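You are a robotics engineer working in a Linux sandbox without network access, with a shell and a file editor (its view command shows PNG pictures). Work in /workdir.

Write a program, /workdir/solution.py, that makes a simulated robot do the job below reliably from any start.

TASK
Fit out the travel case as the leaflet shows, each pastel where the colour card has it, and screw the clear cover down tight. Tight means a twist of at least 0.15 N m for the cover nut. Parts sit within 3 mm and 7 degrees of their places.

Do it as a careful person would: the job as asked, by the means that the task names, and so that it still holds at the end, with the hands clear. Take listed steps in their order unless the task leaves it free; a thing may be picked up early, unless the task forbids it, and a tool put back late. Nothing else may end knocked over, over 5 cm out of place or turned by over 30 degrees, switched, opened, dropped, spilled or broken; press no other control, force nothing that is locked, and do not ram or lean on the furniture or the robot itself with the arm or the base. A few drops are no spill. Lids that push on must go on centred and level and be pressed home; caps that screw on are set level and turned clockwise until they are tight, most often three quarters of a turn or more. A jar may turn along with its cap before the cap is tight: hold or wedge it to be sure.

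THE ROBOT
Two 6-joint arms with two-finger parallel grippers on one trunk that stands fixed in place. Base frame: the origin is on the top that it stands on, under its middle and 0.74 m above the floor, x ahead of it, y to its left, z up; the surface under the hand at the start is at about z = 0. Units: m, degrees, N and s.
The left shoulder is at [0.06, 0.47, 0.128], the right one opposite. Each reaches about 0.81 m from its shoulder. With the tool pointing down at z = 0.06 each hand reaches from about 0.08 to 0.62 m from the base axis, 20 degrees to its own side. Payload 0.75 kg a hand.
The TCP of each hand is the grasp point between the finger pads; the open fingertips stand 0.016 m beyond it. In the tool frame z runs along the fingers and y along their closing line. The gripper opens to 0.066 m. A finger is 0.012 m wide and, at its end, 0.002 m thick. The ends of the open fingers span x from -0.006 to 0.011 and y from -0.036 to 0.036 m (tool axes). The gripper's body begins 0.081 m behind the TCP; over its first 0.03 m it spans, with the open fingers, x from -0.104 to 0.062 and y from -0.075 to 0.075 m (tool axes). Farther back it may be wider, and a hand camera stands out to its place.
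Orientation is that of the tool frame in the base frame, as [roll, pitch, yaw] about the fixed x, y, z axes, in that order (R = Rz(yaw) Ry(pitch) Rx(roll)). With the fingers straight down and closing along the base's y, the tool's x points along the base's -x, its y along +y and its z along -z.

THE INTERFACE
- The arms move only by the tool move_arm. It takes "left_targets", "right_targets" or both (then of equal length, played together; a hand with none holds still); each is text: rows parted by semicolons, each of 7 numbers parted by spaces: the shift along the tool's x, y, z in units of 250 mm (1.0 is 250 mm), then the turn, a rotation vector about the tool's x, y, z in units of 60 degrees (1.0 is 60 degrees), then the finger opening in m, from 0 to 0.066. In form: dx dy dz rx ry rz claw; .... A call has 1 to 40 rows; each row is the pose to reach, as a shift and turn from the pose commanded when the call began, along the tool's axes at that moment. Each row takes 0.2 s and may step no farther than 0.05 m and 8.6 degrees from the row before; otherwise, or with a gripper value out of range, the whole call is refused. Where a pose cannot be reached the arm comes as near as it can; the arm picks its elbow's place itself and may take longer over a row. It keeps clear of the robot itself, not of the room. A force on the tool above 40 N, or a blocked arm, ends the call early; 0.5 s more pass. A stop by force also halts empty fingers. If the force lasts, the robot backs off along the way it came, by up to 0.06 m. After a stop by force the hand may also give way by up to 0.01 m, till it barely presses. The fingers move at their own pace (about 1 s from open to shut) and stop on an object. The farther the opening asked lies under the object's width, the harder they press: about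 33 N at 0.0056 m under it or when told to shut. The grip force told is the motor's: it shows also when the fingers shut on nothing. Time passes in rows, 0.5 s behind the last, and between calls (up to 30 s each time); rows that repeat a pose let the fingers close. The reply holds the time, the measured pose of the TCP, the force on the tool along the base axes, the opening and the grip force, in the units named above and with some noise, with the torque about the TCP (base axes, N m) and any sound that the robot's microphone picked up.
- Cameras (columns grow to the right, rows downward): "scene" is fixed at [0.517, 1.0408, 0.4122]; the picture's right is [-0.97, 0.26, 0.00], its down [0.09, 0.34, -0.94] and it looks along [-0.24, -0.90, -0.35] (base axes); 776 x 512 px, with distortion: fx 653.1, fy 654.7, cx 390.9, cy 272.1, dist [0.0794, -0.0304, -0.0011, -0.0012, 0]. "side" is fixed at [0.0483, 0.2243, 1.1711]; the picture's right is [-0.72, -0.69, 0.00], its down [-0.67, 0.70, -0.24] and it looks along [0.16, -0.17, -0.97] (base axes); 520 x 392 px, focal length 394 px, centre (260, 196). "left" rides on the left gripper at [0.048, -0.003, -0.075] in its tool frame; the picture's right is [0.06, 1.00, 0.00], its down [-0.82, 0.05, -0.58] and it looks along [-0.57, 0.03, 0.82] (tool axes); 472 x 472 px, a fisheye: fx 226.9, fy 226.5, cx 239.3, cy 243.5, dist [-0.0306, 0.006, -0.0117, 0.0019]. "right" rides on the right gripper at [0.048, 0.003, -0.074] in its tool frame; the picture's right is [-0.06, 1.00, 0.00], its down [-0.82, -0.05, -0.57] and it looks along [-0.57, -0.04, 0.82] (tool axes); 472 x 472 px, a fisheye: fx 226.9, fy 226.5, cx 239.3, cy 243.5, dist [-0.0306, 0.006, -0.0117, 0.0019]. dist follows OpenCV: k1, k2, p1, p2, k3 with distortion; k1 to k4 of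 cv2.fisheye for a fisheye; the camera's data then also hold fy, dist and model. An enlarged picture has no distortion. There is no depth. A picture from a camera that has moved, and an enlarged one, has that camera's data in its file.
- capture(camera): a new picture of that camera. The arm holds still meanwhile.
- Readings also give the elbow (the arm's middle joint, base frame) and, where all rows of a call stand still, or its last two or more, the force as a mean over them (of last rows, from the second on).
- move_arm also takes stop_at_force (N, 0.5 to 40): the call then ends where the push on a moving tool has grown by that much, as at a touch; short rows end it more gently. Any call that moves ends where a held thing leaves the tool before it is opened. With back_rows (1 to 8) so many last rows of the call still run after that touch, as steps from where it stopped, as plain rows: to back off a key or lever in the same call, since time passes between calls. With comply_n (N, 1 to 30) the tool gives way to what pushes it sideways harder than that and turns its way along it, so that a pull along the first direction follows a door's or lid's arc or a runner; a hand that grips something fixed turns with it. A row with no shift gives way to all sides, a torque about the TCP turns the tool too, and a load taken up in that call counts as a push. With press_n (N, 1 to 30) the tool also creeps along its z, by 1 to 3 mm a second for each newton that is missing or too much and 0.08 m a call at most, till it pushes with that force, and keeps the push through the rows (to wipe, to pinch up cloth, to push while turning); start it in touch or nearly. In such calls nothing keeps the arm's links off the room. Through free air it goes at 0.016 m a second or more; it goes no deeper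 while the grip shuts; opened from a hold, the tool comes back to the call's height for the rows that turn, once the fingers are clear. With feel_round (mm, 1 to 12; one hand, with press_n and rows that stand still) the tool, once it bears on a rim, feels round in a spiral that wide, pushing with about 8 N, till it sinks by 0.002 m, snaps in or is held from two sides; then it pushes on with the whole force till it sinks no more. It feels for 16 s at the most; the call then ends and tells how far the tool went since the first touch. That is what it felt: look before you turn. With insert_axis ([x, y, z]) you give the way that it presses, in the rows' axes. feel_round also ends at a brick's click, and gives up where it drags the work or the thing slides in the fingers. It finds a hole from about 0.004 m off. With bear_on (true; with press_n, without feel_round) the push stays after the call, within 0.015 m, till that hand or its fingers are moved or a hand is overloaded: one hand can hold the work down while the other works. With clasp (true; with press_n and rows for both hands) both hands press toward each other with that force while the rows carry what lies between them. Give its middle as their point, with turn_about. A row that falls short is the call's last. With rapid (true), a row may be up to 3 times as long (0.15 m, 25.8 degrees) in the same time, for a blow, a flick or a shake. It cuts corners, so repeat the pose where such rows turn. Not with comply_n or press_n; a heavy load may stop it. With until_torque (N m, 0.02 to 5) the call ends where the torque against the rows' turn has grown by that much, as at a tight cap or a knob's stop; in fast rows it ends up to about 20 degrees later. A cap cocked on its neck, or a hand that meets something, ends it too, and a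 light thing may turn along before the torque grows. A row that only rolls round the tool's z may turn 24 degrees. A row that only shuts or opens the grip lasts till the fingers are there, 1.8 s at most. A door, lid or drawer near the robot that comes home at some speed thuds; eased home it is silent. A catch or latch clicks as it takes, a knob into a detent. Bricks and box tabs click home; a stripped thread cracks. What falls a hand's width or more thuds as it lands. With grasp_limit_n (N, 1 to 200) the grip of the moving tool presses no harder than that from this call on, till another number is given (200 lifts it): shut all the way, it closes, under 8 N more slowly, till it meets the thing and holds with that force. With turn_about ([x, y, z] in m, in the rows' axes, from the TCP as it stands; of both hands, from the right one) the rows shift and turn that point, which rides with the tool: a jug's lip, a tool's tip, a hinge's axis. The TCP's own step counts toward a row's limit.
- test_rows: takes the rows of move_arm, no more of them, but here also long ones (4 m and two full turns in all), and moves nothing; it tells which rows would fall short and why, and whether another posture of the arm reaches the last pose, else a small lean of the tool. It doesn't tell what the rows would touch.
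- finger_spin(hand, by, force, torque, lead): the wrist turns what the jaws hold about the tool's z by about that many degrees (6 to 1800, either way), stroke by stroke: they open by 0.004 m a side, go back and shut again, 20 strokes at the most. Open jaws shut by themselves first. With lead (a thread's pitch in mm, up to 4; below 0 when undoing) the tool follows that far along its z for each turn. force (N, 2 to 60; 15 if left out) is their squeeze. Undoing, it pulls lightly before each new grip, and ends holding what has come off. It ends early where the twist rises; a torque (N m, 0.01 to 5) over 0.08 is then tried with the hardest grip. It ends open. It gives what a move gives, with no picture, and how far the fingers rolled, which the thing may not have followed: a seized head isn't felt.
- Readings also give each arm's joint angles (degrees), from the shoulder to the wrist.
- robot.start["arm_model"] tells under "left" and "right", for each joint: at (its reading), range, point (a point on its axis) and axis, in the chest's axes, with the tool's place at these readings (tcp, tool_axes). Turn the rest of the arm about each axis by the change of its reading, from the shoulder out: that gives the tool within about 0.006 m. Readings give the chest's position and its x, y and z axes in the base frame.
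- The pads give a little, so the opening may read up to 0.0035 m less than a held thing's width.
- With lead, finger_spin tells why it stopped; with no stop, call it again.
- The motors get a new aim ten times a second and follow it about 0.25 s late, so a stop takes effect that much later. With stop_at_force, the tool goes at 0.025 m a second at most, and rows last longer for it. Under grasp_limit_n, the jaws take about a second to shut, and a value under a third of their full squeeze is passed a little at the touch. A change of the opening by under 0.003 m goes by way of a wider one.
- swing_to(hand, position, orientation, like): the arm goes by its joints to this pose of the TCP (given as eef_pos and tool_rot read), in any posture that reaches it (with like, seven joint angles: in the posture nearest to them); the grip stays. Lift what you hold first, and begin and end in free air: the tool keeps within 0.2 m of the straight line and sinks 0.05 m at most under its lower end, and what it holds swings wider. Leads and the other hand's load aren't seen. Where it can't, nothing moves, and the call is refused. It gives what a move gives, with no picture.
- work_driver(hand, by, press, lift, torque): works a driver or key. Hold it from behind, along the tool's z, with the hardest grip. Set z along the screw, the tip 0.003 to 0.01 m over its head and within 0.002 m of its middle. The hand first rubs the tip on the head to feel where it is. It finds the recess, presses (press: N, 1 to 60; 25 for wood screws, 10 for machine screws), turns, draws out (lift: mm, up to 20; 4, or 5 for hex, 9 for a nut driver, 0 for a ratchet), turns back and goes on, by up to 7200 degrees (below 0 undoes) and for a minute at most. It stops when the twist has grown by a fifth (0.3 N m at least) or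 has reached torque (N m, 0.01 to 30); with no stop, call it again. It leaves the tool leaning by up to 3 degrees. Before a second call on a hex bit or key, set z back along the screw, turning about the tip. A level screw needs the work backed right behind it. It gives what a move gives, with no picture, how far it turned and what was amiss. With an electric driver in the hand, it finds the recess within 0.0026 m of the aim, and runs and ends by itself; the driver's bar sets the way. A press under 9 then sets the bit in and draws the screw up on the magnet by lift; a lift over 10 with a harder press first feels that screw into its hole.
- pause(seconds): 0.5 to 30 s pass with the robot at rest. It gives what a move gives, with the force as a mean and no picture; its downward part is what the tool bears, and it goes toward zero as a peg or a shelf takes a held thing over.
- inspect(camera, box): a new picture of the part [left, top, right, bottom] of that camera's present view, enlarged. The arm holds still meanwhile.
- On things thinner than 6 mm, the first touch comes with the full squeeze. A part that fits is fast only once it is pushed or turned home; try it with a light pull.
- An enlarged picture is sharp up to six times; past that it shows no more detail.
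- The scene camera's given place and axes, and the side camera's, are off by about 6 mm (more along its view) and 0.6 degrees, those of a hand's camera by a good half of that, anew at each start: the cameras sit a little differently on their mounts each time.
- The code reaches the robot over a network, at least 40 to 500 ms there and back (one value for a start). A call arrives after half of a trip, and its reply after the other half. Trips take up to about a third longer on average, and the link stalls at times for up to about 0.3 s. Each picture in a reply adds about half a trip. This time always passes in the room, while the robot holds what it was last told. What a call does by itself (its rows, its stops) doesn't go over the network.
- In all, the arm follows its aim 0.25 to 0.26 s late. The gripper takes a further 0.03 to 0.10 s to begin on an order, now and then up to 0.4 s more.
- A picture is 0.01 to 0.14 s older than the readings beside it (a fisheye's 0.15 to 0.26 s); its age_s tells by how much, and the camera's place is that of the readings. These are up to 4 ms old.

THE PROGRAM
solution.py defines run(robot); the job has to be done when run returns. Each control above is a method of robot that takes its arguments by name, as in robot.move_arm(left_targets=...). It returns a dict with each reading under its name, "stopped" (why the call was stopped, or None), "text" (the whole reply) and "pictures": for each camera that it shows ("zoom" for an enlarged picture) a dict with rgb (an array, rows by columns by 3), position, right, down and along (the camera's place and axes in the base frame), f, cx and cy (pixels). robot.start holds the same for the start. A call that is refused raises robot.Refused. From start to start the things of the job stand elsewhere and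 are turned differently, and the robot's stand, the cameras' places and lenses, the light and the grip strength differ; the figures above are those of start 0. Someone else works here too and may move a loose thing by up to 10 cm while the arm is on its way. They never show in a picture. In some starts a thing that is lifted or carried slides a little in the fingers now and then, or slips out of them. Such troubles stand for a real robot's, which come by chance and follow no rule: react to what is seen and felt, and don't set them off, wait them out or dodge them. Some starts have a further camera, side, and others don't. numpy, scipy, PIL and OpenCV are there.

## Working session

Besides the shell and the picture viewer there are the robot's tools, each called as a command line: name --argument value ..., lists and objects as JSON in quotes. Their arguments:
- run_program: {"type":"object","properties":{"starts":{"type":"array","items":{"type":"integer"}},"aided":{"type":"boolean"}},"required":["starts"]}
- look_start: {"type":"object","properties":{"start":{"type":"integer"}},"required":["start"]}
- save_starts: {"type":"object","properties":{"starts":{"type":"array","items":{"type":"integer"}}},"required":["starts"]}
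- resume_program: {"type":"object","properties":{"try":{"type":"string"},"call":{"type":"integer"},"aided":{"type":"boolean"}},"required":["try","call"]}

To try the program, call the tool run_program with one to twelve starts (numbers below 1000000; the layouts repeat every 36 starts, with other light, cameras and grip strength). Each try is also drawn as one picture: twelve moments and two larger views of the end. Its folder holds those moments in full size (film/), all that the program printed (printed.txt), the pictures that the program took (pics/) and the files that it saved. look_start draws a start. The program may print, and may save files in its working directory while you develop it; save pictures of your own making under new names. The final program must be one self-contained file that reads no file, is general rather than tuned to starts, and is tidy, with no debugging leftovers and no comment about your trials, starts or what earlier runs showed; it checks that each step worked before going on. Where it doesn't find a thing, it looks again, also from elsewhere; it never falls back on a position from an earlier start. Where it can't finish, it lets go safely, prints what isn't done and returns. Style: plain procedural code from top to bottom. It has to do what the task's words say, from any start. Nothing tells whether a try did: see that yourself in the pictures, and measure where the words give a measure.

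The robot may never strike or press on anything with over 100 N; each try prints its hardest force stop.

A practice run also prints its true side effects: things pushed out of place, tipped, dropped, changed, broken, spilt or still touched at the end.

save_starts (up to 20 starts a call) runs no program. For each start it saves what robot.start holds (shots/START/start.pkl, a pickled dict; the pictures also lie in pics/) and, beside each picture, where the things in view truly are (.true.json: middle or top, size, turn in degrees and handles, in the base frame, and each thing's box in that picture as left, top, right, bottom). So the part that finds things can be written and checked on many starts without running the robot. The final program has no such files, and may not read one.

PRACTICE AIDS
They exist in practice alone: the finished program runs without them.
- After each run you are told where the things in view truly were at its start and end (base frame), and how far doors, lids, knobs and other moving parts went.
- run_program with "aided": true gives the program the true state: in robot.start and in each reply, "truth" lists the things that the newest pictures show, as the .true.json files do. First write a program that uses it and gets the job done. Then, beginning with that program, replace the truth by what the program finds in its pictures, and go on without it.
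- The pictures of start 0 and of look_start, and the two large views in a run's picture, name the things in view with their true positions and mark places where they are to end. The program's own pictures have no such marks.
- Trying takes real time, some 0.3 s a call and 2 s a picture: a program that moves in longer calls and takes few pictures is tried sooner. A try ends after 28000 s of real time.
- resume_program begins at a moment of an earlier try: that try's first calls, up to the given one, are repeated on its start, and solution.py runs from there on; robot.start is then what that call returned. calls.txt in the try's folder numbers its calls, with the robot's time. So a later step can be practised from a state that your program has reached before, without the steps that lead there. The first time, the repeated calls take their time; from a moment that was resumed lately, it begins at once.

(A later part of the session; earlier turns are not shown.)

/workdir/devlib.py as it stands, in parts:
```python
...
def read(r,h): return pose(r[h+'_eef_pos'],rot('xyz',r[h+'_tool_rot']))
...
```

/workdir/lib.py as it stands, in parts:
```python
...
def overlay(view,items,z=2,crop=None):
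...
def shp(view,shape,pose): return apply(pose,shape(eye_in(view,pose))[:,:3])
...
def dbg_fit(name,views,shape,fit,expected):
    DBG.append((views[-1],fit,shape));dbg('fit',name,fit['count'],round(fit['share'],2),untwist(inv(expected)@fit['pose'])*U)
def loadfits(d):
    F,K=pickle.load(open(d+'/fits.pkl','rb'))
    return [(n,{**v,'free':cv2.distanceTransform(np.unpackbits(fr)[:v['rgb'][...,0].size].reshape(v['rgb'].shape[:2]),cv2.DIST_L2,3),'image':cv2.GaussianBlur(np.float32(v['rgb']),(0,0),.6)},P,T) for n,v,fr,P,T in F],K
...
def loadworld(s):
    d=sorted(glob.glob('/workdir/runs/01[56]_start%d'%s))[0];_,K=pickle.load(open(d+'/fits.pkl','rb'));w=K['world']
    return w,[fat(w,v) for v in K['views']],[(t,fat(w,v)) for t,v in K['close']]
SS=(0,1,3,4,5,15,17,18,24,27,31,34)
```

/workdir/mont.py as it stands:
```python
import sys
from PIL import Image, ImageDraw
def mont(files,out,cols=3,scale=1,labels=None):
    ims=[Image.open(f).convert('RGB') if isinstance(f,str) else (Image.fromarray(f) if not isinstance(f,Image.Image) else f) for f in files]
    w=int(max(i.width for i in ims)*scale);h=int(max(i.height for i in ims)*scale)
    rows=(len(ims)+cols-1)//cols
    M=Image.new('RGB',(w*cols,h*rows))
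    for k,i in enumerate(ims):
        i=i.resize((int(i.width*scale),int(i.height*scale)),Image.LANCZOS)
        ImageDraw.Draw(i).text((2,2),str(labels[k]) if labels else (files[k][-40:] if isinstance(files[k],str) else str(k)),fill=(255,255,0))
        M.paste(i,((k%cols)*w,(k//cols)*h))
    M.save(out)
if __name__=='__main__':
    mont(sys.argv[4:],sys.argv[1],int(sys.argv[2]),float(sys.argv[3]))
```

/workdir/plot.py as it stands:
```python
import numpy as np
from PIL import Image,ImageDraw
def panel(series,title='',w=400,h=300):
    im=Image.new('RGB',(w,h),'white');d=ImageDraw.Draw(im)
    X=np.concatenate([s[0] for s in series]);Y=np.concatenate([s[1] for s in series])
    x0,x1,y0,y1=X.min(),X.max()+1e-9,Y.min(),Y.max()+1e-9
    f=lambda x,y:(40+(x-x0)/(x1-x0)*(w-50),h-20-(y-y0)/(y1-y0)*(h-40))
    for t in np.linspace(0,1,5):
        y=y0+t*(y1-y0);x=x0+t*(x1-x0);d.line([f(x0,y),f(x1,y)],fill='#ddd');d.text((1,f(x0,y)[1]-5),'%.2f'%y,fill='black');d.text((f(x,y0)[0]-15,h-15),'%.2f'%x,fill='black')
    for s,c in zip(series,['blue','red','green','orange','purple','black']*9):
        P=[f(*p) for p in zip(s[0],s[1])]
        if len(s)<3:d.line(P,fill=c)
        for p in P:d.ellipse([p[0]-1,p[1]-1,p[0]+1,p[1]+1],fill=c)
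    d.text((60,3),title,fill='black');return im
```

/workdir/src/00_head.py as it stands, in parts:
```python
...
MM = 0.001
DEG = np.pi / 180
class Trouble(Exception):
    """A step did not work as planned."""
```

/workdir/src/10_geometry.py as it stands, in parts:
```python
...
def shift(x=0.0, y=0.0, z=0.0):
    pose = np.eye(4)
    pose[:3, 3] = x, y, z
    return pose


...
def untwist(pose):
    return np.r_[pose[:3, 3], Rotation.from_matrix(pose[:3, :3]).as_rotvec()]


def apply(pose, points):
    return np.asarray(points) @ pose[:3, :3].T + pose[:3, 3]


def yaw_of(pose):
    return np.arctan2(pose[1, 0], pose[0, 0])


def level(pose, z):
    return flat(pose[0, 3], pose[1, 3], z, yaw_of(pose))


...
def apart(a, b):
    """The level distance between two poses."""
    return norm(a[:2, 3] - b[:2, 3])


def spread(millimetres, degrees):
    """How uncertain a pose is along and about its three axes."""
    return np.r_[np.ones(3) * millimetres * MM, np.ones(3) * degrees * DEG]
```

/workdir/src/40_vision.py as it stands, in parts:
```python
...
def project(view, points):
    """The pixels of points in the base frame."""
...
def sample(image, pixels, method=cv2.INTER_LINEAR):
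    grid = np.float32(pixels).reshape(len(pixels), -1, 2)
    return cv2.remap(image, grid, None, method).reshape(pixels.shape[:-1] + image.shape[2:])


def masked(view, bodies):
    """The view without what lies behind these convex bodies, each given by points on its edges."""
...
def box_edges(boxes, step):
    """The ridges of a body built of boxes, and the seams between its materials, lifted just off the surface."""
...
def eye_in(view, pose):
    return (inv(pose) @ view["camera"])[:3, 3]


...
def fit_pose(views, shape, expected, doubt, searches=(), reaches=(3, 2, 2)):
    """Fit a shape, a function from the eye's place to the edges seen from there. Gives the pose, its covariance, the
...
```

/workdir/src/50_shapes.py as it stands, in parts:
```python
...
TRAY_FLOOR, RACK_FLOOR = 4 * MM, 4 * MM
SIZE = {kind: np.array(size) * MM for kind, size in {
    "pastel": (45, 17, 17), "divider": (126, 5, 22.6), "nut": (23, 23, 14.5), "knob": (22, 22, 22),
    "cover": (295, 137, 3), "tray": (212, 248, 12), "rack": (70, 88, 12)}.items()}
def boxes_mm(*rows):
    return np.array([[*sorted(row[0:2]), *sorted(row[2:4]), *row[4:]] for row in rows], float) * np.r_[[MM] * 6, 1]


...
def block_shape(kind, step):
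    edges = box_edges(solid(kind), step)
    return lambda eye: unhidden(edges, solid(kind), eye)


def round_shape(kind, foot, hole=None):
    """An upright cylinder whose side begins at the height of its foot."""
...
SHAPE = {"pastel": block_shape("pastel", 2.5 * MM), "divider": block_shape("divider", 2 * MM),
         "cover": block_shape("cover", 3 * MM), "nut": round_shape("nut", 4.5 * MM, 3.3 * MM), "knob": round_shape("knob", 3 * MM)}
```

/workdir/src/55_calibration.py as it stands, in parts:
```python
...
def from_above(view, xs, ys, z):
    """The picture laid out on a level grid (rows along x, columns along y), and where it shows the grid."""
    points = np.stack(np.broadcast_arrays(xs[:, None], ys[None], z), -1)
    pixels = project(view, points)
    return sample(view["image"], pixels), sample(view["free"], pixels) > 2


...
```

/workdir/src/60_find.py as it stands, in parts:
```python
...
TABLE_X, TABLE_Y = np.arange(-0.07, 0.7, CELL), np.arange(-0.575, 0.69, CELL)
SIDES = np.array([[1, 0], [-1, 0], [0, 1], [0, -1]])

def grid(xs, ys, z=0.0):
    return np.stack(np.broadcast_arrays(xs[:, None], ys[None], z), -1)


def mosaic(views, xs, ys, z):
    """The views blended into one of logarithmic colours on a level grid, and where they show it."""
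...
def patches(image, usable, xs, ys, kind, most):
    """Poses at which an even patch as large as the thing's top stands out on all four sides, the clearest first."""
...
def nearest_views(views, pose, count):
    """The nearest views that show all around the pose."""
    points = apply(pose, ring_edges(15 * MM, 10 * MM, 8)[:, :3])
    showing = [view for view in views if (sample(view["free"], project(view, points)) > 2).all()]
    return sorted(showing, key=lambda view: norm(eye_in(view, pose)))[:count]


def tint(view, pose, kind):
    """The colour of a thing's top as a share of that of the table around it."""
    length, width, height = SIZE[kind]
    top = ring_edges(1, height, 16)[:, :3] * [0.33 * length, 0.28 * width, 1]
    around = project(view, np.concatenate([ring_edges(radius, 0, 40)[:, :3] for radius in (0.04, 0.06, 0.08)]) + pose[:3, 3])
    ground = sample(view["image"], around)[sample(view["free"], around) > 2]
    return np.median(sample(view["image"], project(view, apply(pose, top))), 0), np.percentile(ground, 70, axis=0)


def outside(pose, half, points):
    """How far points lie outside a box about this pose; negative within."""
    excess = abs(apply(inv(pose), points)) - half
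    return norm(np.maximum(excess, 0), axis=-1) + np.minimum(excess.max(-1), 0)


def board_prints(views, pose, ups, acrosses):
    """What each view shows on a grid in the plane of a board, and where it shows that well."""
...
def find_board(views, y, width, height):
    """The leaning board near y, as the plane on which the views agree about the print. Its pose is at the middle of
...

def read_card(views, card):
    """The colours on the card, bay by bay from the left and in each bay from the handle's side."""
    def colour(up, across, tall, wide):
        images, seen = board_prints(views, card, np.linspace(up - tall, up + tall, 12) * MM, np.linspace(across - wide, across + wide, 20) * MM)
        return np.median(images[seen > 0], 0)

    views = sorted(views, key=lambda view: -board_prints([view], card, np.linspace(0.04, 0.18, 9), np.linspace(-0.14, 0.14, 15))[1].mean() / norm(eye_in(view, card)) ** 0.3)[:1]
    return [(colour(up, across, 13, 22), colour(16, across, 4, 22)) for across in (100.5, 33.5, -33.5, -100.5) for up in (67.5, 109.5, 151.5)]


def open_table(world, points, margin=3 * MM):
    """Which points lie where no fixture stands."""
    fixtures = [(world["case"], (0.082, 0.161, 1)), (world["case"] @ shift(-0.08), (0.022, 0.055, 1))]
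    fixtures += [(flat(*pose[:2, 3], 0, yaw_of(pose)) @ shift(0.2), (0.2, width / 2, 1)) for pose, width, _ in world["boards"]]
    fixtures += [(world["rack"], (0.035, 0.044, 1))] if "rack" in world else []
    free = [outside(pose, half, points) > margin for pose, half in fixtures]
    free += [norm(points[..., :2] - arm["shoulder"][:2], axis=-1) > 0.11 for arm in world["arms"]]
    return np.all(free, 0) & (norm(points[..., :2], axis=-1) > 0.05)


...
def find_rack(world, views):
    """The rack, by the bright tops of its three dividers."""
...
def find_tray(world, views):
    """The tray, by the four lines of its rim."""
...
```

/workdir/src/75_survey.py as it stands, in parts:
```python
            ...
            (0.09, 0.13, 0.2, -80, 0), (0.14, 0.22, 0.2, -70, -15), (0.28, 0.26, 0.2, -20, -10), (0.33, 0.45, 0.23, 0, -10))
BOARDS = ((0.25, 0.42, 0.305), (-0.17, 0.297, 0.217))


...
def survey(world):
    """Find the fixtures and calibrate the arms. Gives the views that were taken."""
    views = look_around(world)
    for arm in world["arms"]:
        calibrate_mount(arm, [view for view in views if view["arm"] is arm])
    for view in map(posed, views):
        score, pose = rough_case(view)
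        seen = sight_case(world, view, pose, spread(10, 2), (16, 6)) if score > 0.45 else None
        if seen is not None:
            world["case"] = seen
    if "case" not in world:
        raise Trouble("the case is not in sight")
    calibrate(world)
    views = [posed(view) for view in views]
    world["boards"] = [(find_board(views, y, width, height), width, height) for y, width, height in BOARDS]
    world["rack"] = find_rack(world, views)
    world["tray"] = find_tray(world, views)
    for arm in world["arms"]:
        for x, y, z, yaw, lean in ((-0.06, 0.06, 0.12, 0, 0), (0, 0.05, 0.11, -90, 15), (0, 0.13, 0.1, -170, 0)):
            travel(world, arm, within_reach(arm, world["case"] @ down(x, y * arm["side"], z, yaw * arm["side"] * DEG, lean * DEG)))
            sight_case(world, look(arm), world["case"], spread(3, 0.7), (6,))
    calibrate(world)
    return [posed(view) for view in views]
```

```bash
cd /workdir; python3 - <<'E'
s=open('/workdir/src/60_find.py').read()
a=s.index('def read_card');b=s.index('def open_table')
s=s[:a]+'''def find_boards(views):
    """The colour card and the leaflet, each as its pose, width and height."""
    card = find_board(views, -0.15, *CARD)
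    fields = [(up - 16, up + 16, across - 28, across + 28) for up, across in CARD_FIELDS] + [(38, 177.5, -141.7, 141.7)]
    edges = np.concatenate([box_edges(boxes_mm((*field, -0.1, 0, 1)), 12 * MM) for field in fields])
    fit = fit_pose(facing_views(views, card)[:3], lambda eye: edges, card, spread([3, 10, 3], [1.5, 0.3, 1]), (14, 5))
    dbg_fit("card", facing_views(views, card)[:1], lambda eye: edges, fit, card)  #D
    views = [masked(view, [apply(fit["pose"], edges[:, :3] * [1.25, 1.1, 1])]) for view in views]
    return [(fit["pose"], *CARD), (find_board(views, 0.3, *LEAFLET), *LEAFLET)]


def facing_views(views, card):
    """The views in the order of how well they show the card."""
    ups, acrosses = np.linspace(0.04, 0.18, 9), np.linspace(-0.14, 0.14, 15)
    return sorted(views, key=lambda view: -board_prints([view], card, ups, acrosses)[1].mean() / norm(eye_in(view, card)) ** 0.3)


def read_card(views, card):
    """The colour of each field of the card, as a share of that of the paper beside it."""
    colours = []
    for up, across in CARD_FIELDS:
        images, seen = board_prints(views, card, np.linspace(up - 13, up + 13, 14) * MM, np.linspace(across - 24, across + 24, 20) * MM)
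        paper, clear = board_prints(views, card, np.linspace(9, 32, 8) * MM, np.linspace(across - 24, across + 24, 20) * MM)
        shares = [np.median(image[part > 0], 0) / np.percentile(white[rest > 0], 80, axis=0)
                  for image, part, white, rest in zip(images, seen, paper, clear) if part.mean() > 0.5 and rest.mean() > 0.3]
        if not shares:
            raise Trouble("the colour card can't be read")
        colours.append(np.median(shares, 0))
    return np.array(colours)


'''+s[b:]
s=s.replace('SIDES = np','''CARD, LEAFLET = (0.303, 0.216), (0.426, 0.303)
CARD_FIELDS = [(up, across) for across in (102, 34, -34, -102) for up in (66, 108, 150)]
SIDES = np''')
open('/workdir/src/60_find.py','w').write(s)
s=open('/workdir/src/75_survey.py').read()
s=s.replace('BOARDS = ((0.25, 0.42, 0.305), (-0.17, 0.297, 0.217))\n','').replace('[(find_board(views, y, width, height), width, height) for y, width, height in BOARDS]','find_boards(views)')
open('/workdir/src/75_survey.py','w').write(s)
E
cat > t5.py <<'E'
from lib import *
N='red orange yellow blue purple pink brown green teal black grey white'.split()
I=[];L=[];WW={}
for s in SS:
    w,V,C=loadworld(s);del w['rack'];w['boards']=find_boards(V);sh=DBG[-1][1]['share'];w['rack']=find_rack(w,V);w['tray']=find_tray(w,V);w['card']=read_card(V,w['boards'][0][0]);DBG.clear()
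    WW[s]={k:w[k] for k in('boards','rack','tray','card')}
    print(s,round(sh,2),[(B[:3,3]*1e3,round(yaw_of(B)/DEG)) for B,_,_ in w['boards']])
    o=[]
    for n in N+['nut','nut','clear']:
        m=[i for i,(t,v) in enumerate(C) if t['name']==n]
        if not m: I.append(np.zeros((10,10,3),np.uint8));L.append('');continue
        t,v=C.pop(m[0]);k='knob' if n=='clear' else t['kind']
        f=fit_pose([v],SHAPE[k],t['pose'],spread([4,4,1],[.3,.3,8]),(10,4));e=untwist(inv(t['pose'])@f['pose'])*U
        I.append(overlay(v,[shp(v,SHAPE[k],f['pose'])[::2]],1,(apply(f['pose'],[0,0,.01]),100)));L.append('%d %.2f %d'%(s,f['share'],f['count']))
        if k=='pastel':o.append(e)
    o=np.array(o);print('   ',np.median(abs(o),0),abs(o).max(0))
pickle.dump(WW,open('WW.pkl','wb'));mont(I,'v/a.png',15,1,L)
E
python3 t5.py
```

```text
0 0.72 [(array([ 548.11, -187.21,   -0.04]), -6), (array([516.72, 291.08,   0.  ]), 7)]
    [3.15 2.75 1.37 0.   0.02 0.69] [5.86 6.48 1.64 0.06 0.03 1.67]
1 0.6 [(array([ 571.44, -124.22,   -1.36]), -1), (array([524.41, 333.  ,   0.  ]), 0)]
    [0.56 0.6  1.12 0.   0.02 0.94] [1.13 1.12 1.71 0.01 0.05 1.83]
3 0.91 [(array([ 568.82, -139.75,    1.  ]), 5), (array([548.37, 261.03,   0.  ]), -2)]
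    [3.69 6.14 1.05 0.01 0.02 0.69] [9.13 9.49 1.67 0.11 0.07 1.74]
4 0.72 [(array([496.62, -59.68,  -1.06]), 7), (array([492.88, 383.79,   0.  ]), -4)]
    [1.18 2.14 1.32 0.01 0.02 0.52] [3.67 4.48 3.22 0.11 0.04 2.26]
5 0.89 [(array([ 570.49, -131.52,    1.97]), -6), (array([554.39, 270.02,   0.  ]), -2)]
    [2.78 2.31 1.04 0.01 0.02 0.41] [4.59 3.63 1.54 0.03 0.03 1.  ]
15 0.88 [(array([ 572.24, -137.22,    0.  ]), 1), (array([550.86, 276.  ,   0.  ]), 1)]
    [4.51 5.3  0.96 0.02 0.01 0.48] [9.26 7.27 1.55 0.12 0.05 1.23]
17 0.58 [(array([ 586.85, -134.33,   -0.29]), 2), (array([539.41, 318.  ,   0.  ]), 0)]
    [0.74 1.27 1.19 0.01 0.01 0.48] [2.39 2.45 1.62 0.05 0.05 1.3 ]
18 0.8 [(array([ 562.55, -118.62,    1.1 ]), -5), (array([531.75, 300.  ,   0.  ]), -7)]
    [0.46 0.73 1.17 0.01 0.02 0.65] [1.16 1.45 1.48 0.02 0.04 1.53]
24 0.79 [(array([ 559.57, -177.92,   -1.41]), 6), (array([516.86, 237.2 ,   0.  ]), 5)]
    [4.45 3.86 1.26 0.01 0.01 0.31] [7.69 7.36 1.57 0.03 0.03 3.53]
27 0.77 [(array([ 566.31, -141.58,    0.31]), -10), (array([545.98, 276.05,   0.  ]), -4)]
    [2.79 2.01 1.25 0.01 0.02 0.5 ] [4.55 3.99 2.17 0.12 0.03 2.06]
31 0.84 [(array([ 507.87, -166.72,    1.97]), 13), (array([494.03, 389.97,   0.  ]), 2)]
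    [2.52 2.27 0.96 0.01 0.02 0.82] [5.46 4.66 1.4  0.07 0.04 6.11]
34 0.74 [(array([ 506.51, -179.19,    2.01]), -1), (array([496.49, 273.  ,   0.  ]), 0)]
    [0.76 1.05 1.34 0.   0.02 0.49] [3.13 2.72 1.58 0.02 0.04 1.62]
```

View /workdir/v/a.png

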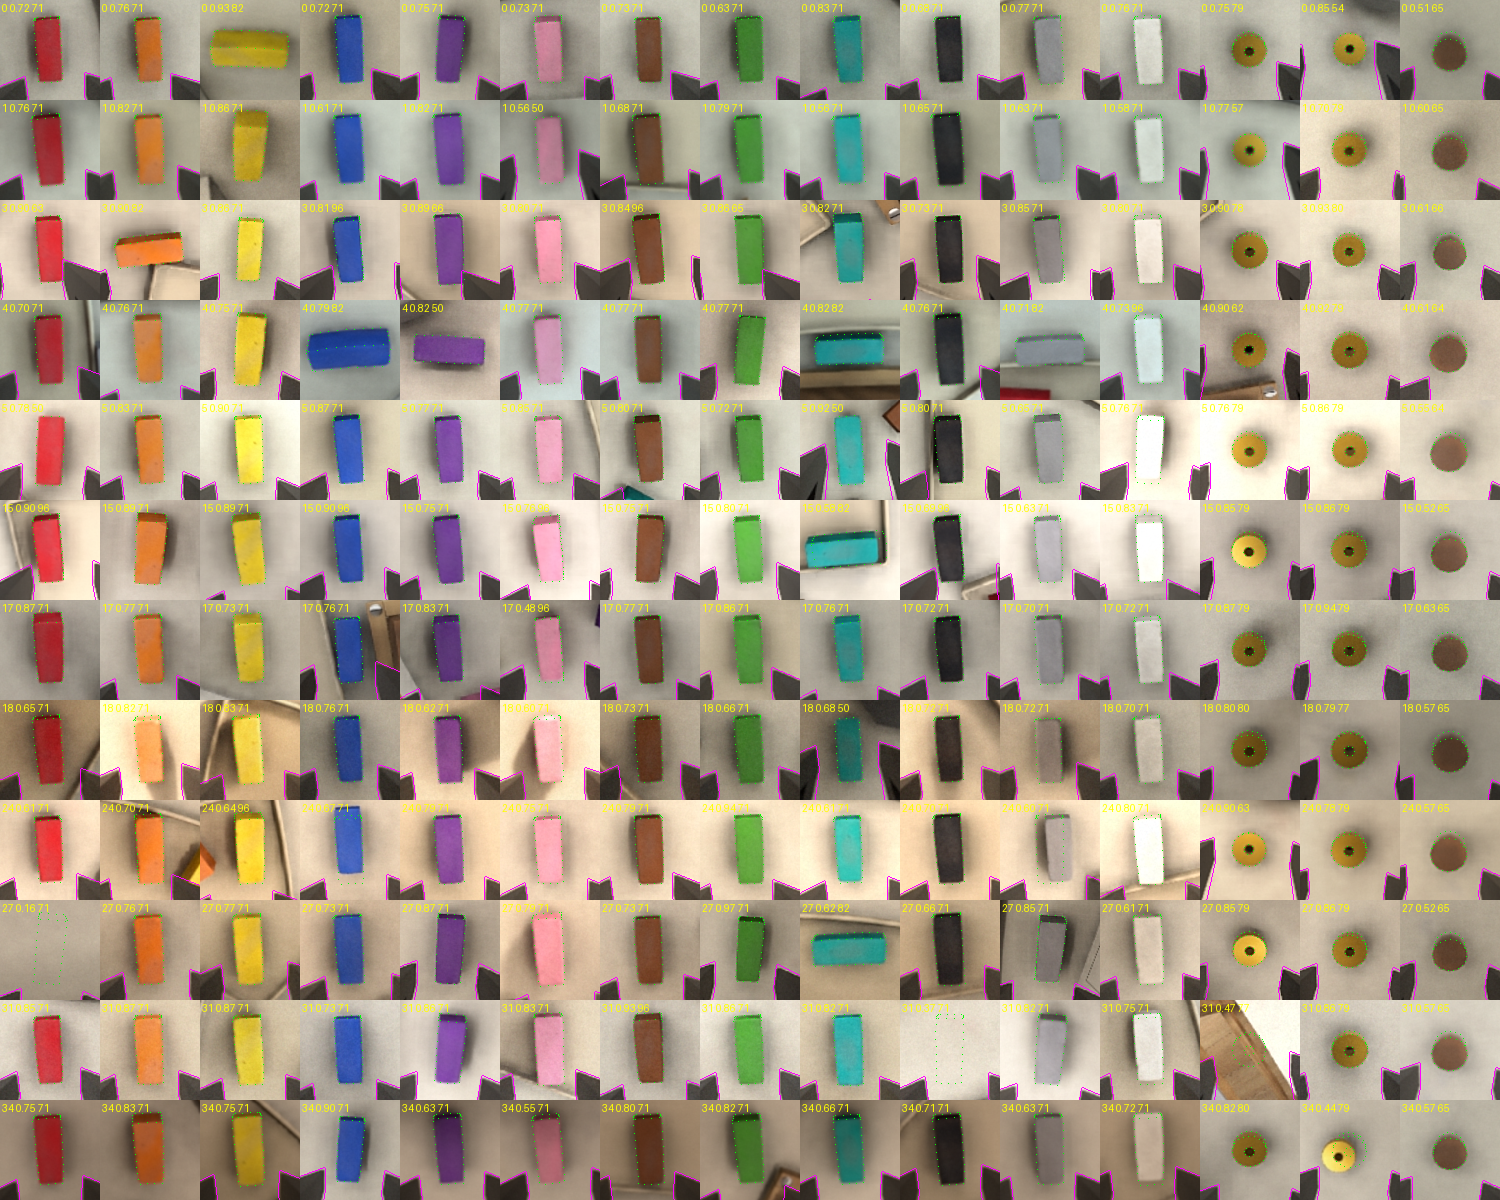

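```bash
cd /workdir; cat > t5.py <<'E'
from lib import *
D={'pastel':[],'nut':[],'knob':[]}
for s in (0,3,5,15,18,24,31):
    w,V,C=loadworld(s)
    for t,v in C:
        k='knob' if t['name']=='clear' else t['kind']
        f=fit_pose([v],SHAPE[k],t['pose'],spread([6,6,.3],[.3,.3,8]),(10,4))
        if f['share']>.5 and (k!='pastel' or t['name'] in('red','blue','green','yellow','purple')):D[k].append((v,f['pose'],t['pose'][2,3]))
def sc(k,shape):
    o=[]
    for v,T,z in D[k]:
        T=level(T,z);f=fit_pose([v],shape,T,spread([3,3,1],[.1,.1,3]));o.append((f['share'],(f['pose'][2,3]-z)*1e3))
    o=np.array(o);return o.mean(0),o[:,1].std().round(2)
for L in (44,44.5,45):
  for Wd in(15.8,16.2,16.6,17):
    SIZE['pastel']=np.array([L,Wd,16.6])*MM;print(L,Wd,sc('pastel',block_shape('pastel',2.5*MM)))
for d in (22,22.5,23,23.5):
    SIZE['nut']=np.array([d,d,14.5])*MM;print('nut',d,sc('nut',round_shape('nut',4.5*MM,3.3*MM)))
I=[cv2.resize(overlay(v,[],1,(apply(T,[0,0,.01]),50)),None,fx=6,fy=6,interpolation=cv2.INTER_CUBIC) for v,T,z in D['knob'][:2]]
F,K=loadfits('runs/014_start9')
I+=[cv2.resize(v['rgb'],(300,300)) for v in K['knob']+K['hole']+K['stud'][:2]]
mont(I,'v/a.png',5,1)
E
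python3 t5.py
```

```text
44 15.8 (array([0.87, 0.68]), np.float64(0.32))
44 16.2 (array([0.94, 0.35]), np.float64(0.36))
44 16.6 (array([0.92, 0.01]), np.float64(0.35))
44 17 (array([ 0.79, -0.31]), np.float64(0.26))
44.5 15.8 (array([0.85, 0.24]), np.float64(0.31))
44.5 16.2 (array([ 0.93, -0.05]), np.float64(0.36))
44.5 16.6 (array([ 0.92, -0.41]), np.float64(0.4))
44.5 17 (array([ 0.81, -0.69]), np.float64(0.33))
45 15.8 (array([0.8 , 0.01]), np.float64(0.21))
45 16.2 (array([ 0.89, -0.3 ]), np.float64(0.28))
45 16.6 (array([ 0.9 , -0.76]), np.float64(0.34))
45 17 (array([ 0.81, -1.1 ]), np.float64(0.3))
nut 22 (array([0.69, 0.96]), np.float64(0.18))
nut 22.5 (array([0.81, 0.45]), np.float64(0.27))
nut 23 (array([ 0.84, -0.32]), np.float64(0.35))
nut 23.5 (array([ 0.79, -0.97]), np.float64(0.28))
```

View /workdir/v/a.png

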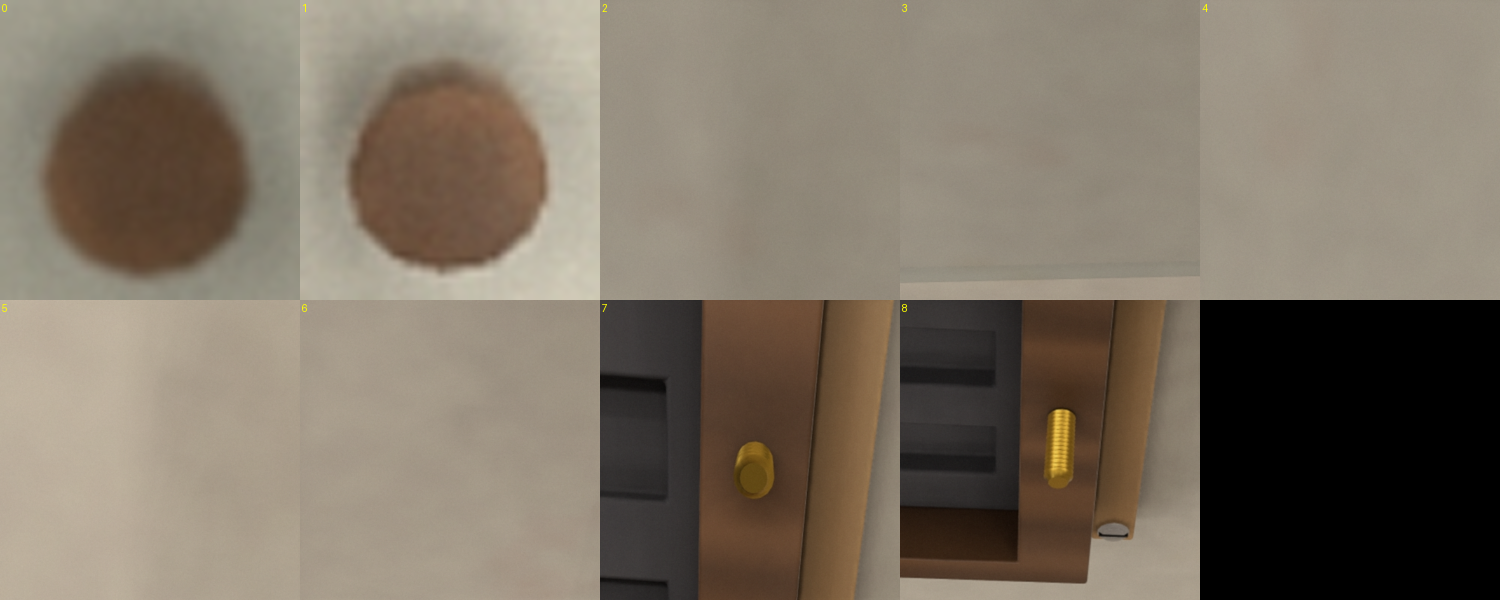

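```bash
cd /workdir; sed -i 's/"pastel": (45, 17, 17)/"pastel": (44.4, 16.4, 16.6)/; s/"nut": (23, 23, 14.5)/"nut": (22.8, 22.8, 14.5)/' src/50_shapes.py
cat >> lib.py <<'E'
N='red orange yellow blue purple pink brown green teal black grey white'.split()
_lw=loadworld
def loadworld(s):
    w,V,C=_lw(s);w.update(pickle.load(open('/workdir/WW.pkl','rb'))[s]);return w,V,C
E
cat > t5.py <<'E'
from lib import *
CO=[];GT={}
for s in SS:
    w,V,C=loadworld(s);GT[s]=[]
    for t,v in C:
        k='knob' if t['name']=='clear' else t['kind']
        f=max((fit_pose([v],SHAPE[k],t['pose']@shift(dx,dy),spread([4,4,.5],[.3,.3,8]),(8,4)) for dx,dy in((0,0),(.007,0),(-.007,0))),key=lambda f:f['share'])
        if f['share']<.5: print('miss',s,t['name'],f['share']);continue
        T=f['pose'];GT[s].append((t['name'],k,T,f['share']))
        CO.append((s,t['name'],tint(v,T,k),[tint(x,T,k) for x in nearest_views(V,T,3)],w['card'][N.index(t['name'])] if k=='pastel' else None))
pickle.dump((CO,GT),open('CO.pkl','wb'))
for n in N+['nut','clear']:
    R=[c for c in CO if c[1]==n]
    a=np.array([c[2][0]/c[2][1] for c in R]);b=np.array([np.median([x/y for x,y in c[3]],0) for c in R])
    print('%-7s'%n,np.median(a,0),a.std(0),np.median(b,0),b.std(0),*([np.median([c[4] for c in R],0),np.std([c[4] for c in R],0)] if n in N else []),'min share %.2f'%min(g[3] for s in SS for g in GT[s] if g[0]==n))
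E
python3 t5.py
```

```text
miss 15 clear 0.4923077
miss 27 red 0.21074069
miss 31 nut 0.48757043
miss 31 black 0.42029196
miss 34 nut 0.47088364
red     [0.93 0.27 0.33] [0.02 0.01 0.02] [0.92 0.28 0.33] [0.02 0.02 0.02] [0.9  0.37 0.4 ] [0.02 0.04 0.03] min share 0.53
orange  [1.05 0.65 0.33] [0.05 0.04 0.05] [1.05 0.66 0.34] [0.03 0.04 0.05] [0.99 0.62 0.29] [0.02 0.03 0.04] min share 0.90
yellow  [1.06 0.98 0.29] [0.04 0.04 0.06] [1.08 1.   0.33] [0.03 0.05 0.06] [1.04 0.97 0.35] [0.03 0.03 0.06] min share 0.82
blue    [0.26 0.42 0.93] [0.02 0.03 0.07] [0.27 0.43 0.95] [0.01 0.02 0.07] [0.43 0.56 0.97] [0.04 0.03 0.02] min share 0.79
purple  [0.55 0.34 0.8 ] [0.03 0.02 0.06] [0.55 0.34 0.78] [0.02 0.02 0.05] [0.59 0.41 0.83] [0.03 0.04 0.03] min share 0.85
pink    [1.03 0.75 0.93] [0.05 0.03 0.04] [1.05 0.76 0.93] [0.03 0.04 0.05] [1.02 0.74 0.91] [0.06 0.05 0.06] min share 0.61
brown   [0.57 0.37 0.27] [0.02 0.02 0.02] [0.57 0.38 0.28] [0.03 0.02 0.02] [0.63 0.45 0.37] [0.03 0.02 0.03] min share 0.52
green   [0.39 0.73 0.32] [0.02 0.03 0.02] [0.41 0.75 0.33] [0.01 0.02 0.02] [0.49 0.77 0.43] [0.03 0.03 0.05] min share 0.89
teal    [0.25 0.81 0.87] [0.02 0.05 0.07] [0.27 0.8  0.85] [0.02 0.04 0.06] [0.42 0.84 0.9 ] [0.05 0.06 0.08] min share 0.73
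black   [0.24 0.23 0.27] [0.02 0.02 0.03] [0.24 0.24 0.26] [0.02 0.02 0.02] [0.38 0.37 0.37] [0.04 0.04 0.04] min share 0.57
grey    [0.71 0.72 0.78] [0.04 0.04 0.05] [0.72 0.72 0.79] [0.03 0.03 0.04] [0.79 0.79 0.83] [0.04 0.03 0.04] min share 0.60
white   [1.07 1.07 1.12] [0.05 0.07 0.08] [1.08 1.11 1.14] [0.04 0.04 0.06] [1.03 1.07 1.12] [0.05 0.06 0.09] min share 0.68
nut     [0.7  0.55 0.18] [0.16 0.15 0.06] [1.   0.92 0.37] [0.16 0.19 0.13] min share 0.76
clear   [0.53 0.41 0.33] [0.02 0.02 0.02] [0.56 0.42 0.34] [0.02 0.02 0.02] min share 0.52
```

```bash
cd /workdir; python3 - <<'E'
s=open('/workdir/src/60_find.py').read()
s=s.replace("np.linspace(up - 13, up + 13, 14) * MM, np.linspace(across - 24, across + 24, 20) * MM)\n        paper","(up + np.array([-11, -10, 10, 11])) * MM, acrosses)\n        paper")
s=s.replace("np.linspace(9, 32, 8) * MM, np.linspace(across - 24, across + 24, 20) * MM)","np.linspace(9, 32, 8) * MM, acrosses)")
s=s.replace("    for up, across in CARD_FIELDS:\n        images","    for up, across in CARD_FIELDS:\n        acrosses = np.linspace(across - 22, across + 22, 20) * MM\n        images")
s=s.replace("    return np.median(sample(view[\"image\"], project(view, apply(pose, top))), 0), np.percentile(ground, 70, axis=0)","    return np.median(sample(view[\"image\"], project(view, apply(pose, top))), 0) / np.percentile(ground, 70, axis=0)")
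s+='''

def floor_under(world, pose):
    return TRAY_FLOOR if outside(world["tray"], SIZE["tray"] * [0.5, 0.5, 9], pose[:3, 3]) < 0 else 0.0


def recognise(world, views, kind, expected, doubt):
    """The thing of this kind that the views show near the pose, with its name and the evidence for it, or None."""
    mark = "knob" if kind == "cover" else kind
    fit = fit_pose(views, SHAPE[mark], expected, doubt, (7, 3))
    if not nearest_views(views, fit["pose"], 1):
        return None
    colour = tint(nearest_views(views, fit["pose"], 1)[0], fit["pose"], mark)
    if kind == "pastel":
        unlike = norm(world["colours"] - colour, axis=1)
        name, unlike = f"pastel {unlike.argmin() + 1}", unlike.min()
    else:
        name, unlike = kind, norm(colour - KNOB_TINT if kind == "cover" else colour / colour[0] - NUT_TINT)
    evidence = fit["share"] + min(0.5 * norm(colour - 1), 0.3) - 2 * max(unlike - 0.17, 0)
    dbg_fit(name, views, SHAPE[mark], fit, expected) if len(views) == 1 else None  #D
    return {"kind": kind, "name": name, "pose": fit["pose"], "evidence": evidence} if evidence > 0.66 else None


def candidates(world, views, kind):
    """All that looks like a thing of this kind on the open table, the likeliest first."""
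    mark = "knob" if kind == "cover" else kind
    image, usable = mosaic(views, TABLE_X, TABLE_Y, SIZE[mark][2] + MM)
    poses = [level(pose, floor_under(world, pose))
             for _, pose in patches(image, usable & open_table(world, grid(TABLE_X, TABLE_Y)), TABLE_X, TABLE_Y, mark, 40)]
    found = [recognise(world, nearest_views(views, pose, 2), kind, pose, spread([3, 3, 1], [0.1, 0.1, 8]))
             for pose in poses if nearest_views(views, pose, 1)]
    return sorted(filter(None, found), key=lambda thing: -thing["evidence"])
'''
s=s.replace('SIDES = np','KNOB_TINT, NUT_TINT = np.array([0.55, 0.42, 0.33]), np.array([1, 0.85, 0.3])\nSIDES = np')
open('/workdir/src/60_find.py','w').write(s)
E
cat > t6.py <<'E'
from lib import *
_,GT=pickle.load(open('CO.pkl','rb'))
for s in SS[int(sys.argv[1])::2]:
    w,V,C=loadworld(s);w['colours']=read_card(V,w['boards'][0][0]);t0=time.time();o=[];got=set();ev=[]
    for k in('pastel','nut','cover'):
        for c in candidates(w,V,k):
            n=N[int(c['name'].split()[1])-1] if k=='pastel' else k;g=min(GT[s],key=lambda g:apart(g[2],c['pose']));d=apart(g[2],c['pose'])
            if d<.006 and g[0]==n.replace('cover','clear'): got.add(id(g));ev.append((round(float(c['evidence']),2),n,round(d*1e3,1)))
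            else: o.append('%s %.2f @%s %d'%(n,c['evidence'],g[0],d*1e3))
    print(s,'missing',[g[0] for g in GT[s] if id(g) not in got],'low',[e[:2] for e in sorted(ev)[:2]],'maxd',max(e[2] for e in ev),'false',o,round(time.time()-t0))
E
python3 t6.py 0 > /tmp/a & python3 t6.py 1; wait; cat /tmp/a
```

```text
1 missing ['grey'] low [(0.72, 'white'), (0.95, 'pink')] maxd 4.2 false ['brown 0.81 @green 69', 'grey 0.81 @yellow 16', 'grey 0.76 @yellow 57', 'black 0.73 @nut 109', 'grey 0.69 @clear 465', 'nut 0.70 @yellow 12', 'nut 0.67 @yellow 12', 'cover 0.83 @nut 0', 'cover 0.75 @green 57', 'cover 0.70 @nut 131', 'cover 0.68 @brown 12'] 14
4 missing ['grey', 'pink'] low [(0.74, 'white'), (1.03, 'black')] maxd 1.9 false ['grey 0.94 @orange 30', 'grey 0.88 @orange 30', 'black 0.77 @brown 217', 'brown 0.77 @nut 4', 'brown 0.75 @blue 103', 'black 0.74 @clear 410', 'brown 0.72 @clear 4', 'grey 0.71 @pink 16', 'brown 0.70 @grey 17', 'black 0.70 @clear 447', 'grey 0.69 @brown 206', 'pink 0.68 @white 91', 'grey 0.67 @red 82', 'nut 0.77 @yellow 10', 'nut 0.73 @yellow 12', 'nut 0.66 @yellow 8', 'cover 0.74 @clear 436', 'cover 0.73 @clear 395', 'cover 0.66 @clear 412'] 16
15 missing ['red', 'teal'] low [(0.87, 'white'), (1.0, 'pink')] maxd 1.2 false ['red 1.29 @red 6', 'teal 1.11 @teal 7', 'black 0.87 @brown 74', 'grey 0.80 @white 16', 'black 0.76 @nut 104', 'brown 0.73 @nut 87', 'grey 0.71 @pink 16', 'grey 0.70 @grey 76', 'nut 0.77 @yellow 12', 'nut 0.71 @yellow 12', 'cover 0.94 @nut 350', 'cover 0.81 @nut 101', 'cover 0.76 @nut 0', 'cover 0.74 @brown 68', 'cover 0.74 @orange 97', 'cover 0.73 @brown 12', 'cover 0.69 @brown 11'] 15
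18 missing ['orange', 'pink', 'white', 'grey'] low [(0.9, 'yellow'), (1.0, 'teal')] maxd 0.8 false ['pink 0.95 @grey 1', 'teal 0.79 @teal 20', 'grey 0.79 @yellow 47', 'grey 0.76 @black 73', 'pink 0.72 @black 54', 'pink 0.71 @black 40', 'grey 0.69 @white 15', 'grey 0.68 @orange 18', 'grey 0.68 @grey 61', 'pink 0.66 @yellow 26', 'nut 0.76 @yellow 13', 'cover 0.72 @grey 149', 'cover 0.71 @brown 12', 'cover 0.70 @brown 9', 'cover 0.68 @yellow 19', 'cover 0.67 @yellow 31'] 14
27 missing ['pink', 'grey'] low [(0.92, 'cover'), (0.94, 'white')] maxd 1.2 false ['red 1.15 @nut 103', 'brown 0.72 @nut 98', 'grey 0.72 @grey 14', 'grey 0.71 @pink 32', 'brown 0.71 @grey 138', 'grey 0.71 @nut 384', 'grey 0.70 @grey 140', 'grey 0.68 @nut 12', 'grey 0.66 @clear 328', 'cover 0.85 @green 93', 'cover 0.84 @nut 0', 'cover 0.72 @nut 119', 'cover 0.69 @grey 126', 'cover 0.68 @brown 11'] 14
34 missing ['pink', 'grey'] low [(0.96, 'white'), (0.98, 'black')] maxd 1.1 false ['black 0.74 @blue 112', 'brown 0.69 @blue 93', 'black 0.67 @nut 139', 'cover 0.73 @blue 131', 'cover 0.73 @blue 104', 'cover 0.72 @nut 169', 'cover 0.66 @nut 144'] 15
0 missing ['nut'] low [(0.94, 'white'), (1.0, 'grey')] maxd 1.5 false ['grey 0.76 @black 46', 'grey 0.70 @pink 73', 'grey 0.68 @white 55', 'grey 0.67 @white 74', 'grey 0.66 @white 16', 'nut 0.80 @yellow 10', 'cover 0.69 @clear 332', 'cover 0.67 @brown 12'] 14
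3 missing ['pink'] low [(0.98, 'white'), (1.04, 'grey')] maxd 5.0 false ['brown 0.92 @pink 16', 'yellow 0.81 @nut 3', 'grey 0.76 @orange 31', 'brown 0.74 @pink 136', 'grey 0.74 @white 16', 'grey 0.70 @brown 59', 'grey 0.70 @yellow 18', 'brown 0.69 @clear 7', 'nut 0.77 @yellow 11', 'nut 0.71 @yellow 11', 'cover 0.86 @pink 19', 'cover 0.77 @brown 14', 'cover 0.73 @teal 160', 'cover 0.70 @brown 14'] 13
5 missing ['grey'] low [(0.91, 'white'), (0.95, 'cover')] maxd 1.4 false ['grey 0.78 @blue 97', 'grey 0.76 @pink 15', 'grey 0.75 @green 47', 'grey 0.74 @grey 90', 'grey 0.73 @teal 159', 'grey 0.73 @grey 55', 'grey 0.71 @pink 17', 'teal 0.70 @teal 15', 'grey 0.69 @teal 140', 'brown 0.67 @nut 105', 'nut 0.74 @yellow 11', 'nut 0.69 @yellow 12', 'cover 0.80 @brown 11', 'cover 0.80 @nut 90', 'cover 0.71 @brown 12'] 15
17 missing [] low [(0.86, 'brown'), (0.92, 'pink')] maxd 3.7 false ['black 0.96 @nut 127', 'grey 0.80 @white 20', 'grey 0.77 @blue 97', 'white 0.75 @brown 324', 'grey 0.69 @black 87', 'nut 0.76 @yellow 12', 'nut 0.70 @yellow 10', 'cover 0.78 @nut 0', 'cover 0.68 @nut 133', 'cover 0.67 @yellow 125'] 13
24 missing ['grey', 'white'] low [(0.94, 'pink'), (1.06, 'orange')] maxd 5.6 false ['black 0.82 @nut 154', 'grey 0.75 @grey 50', 'grey 0.71 @pink 16', 'green 0.67 @yellow 16', 'nut 0.72 @yellow 10', 'nut 0.70 @yellow 12', 'cover 0.70 @brown 10', 'cover 0.70 @yellow 18'] 16
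31 missing ['grey'] low [(0.75, 'white'), (0.94, 'red')] maxd 1.3 false ['black 1.11 @orange 139', 'grey 0.86 @green 183', 'black 0.82 @green 200', 'grey 0.81 @pink 17', 'grey 0.80 @grey 9', 'grey 0.79 @pink 59', 'grey 0.78 @white 16', 'grey 0.74 @yellow 16', 'orange 0.72 @nut 1', 'grey 0.69 @orange 106', 'brown 0.68 @clear 6', 'grey 0.68 @clear 292', 'nut 0.72 @yellow 11', 'nut 0.67 @green 188', 'nut 0.67 @orange 12', 'cover 0.78 @brown 235'] 16
```

```bash
cd /workdir; cat > t5.py <<'E'
from lib import *
_,GT=pickle.load(open('CO.pkl','rb'));I=[];L=[]
for s,n in((1,'grey'),(4,'grey'),(4,'pink'),(18,'orange'),(18,'pink'),(18,'white'),(18,'grey'),(27,'grey'),(34,'grey'),(5,'grey'),(5,'white'),(24,'grey'),(24,'white'),(31,'grey'),(31,'white')):
    w,V,C=loadworld(s);T=[g[2] for g in GT[s] if g[0]==n][0];r=np.arange(-.06,.06,.001)
    im,ok=mosaic(V,T[0,3]+r,T[1,3]+r,.0176);I.append(np.uint8(np.clip(np.exp(im)-20,0,255)));L.append('%d %s'%(s,n))
    for v in (nearest_views(V,T,3)*3)[:3]: I.append(np.uint8(from_above(v,T[0,3]+r,T[1,3]+r,.0176)[0]));L.append('%d'%(norm(eye_in(v,T)[:2])*1e3))
mont(I,'v/a.png',12,1,L)
E
python3 t5.py
```

```text
(no output)
```

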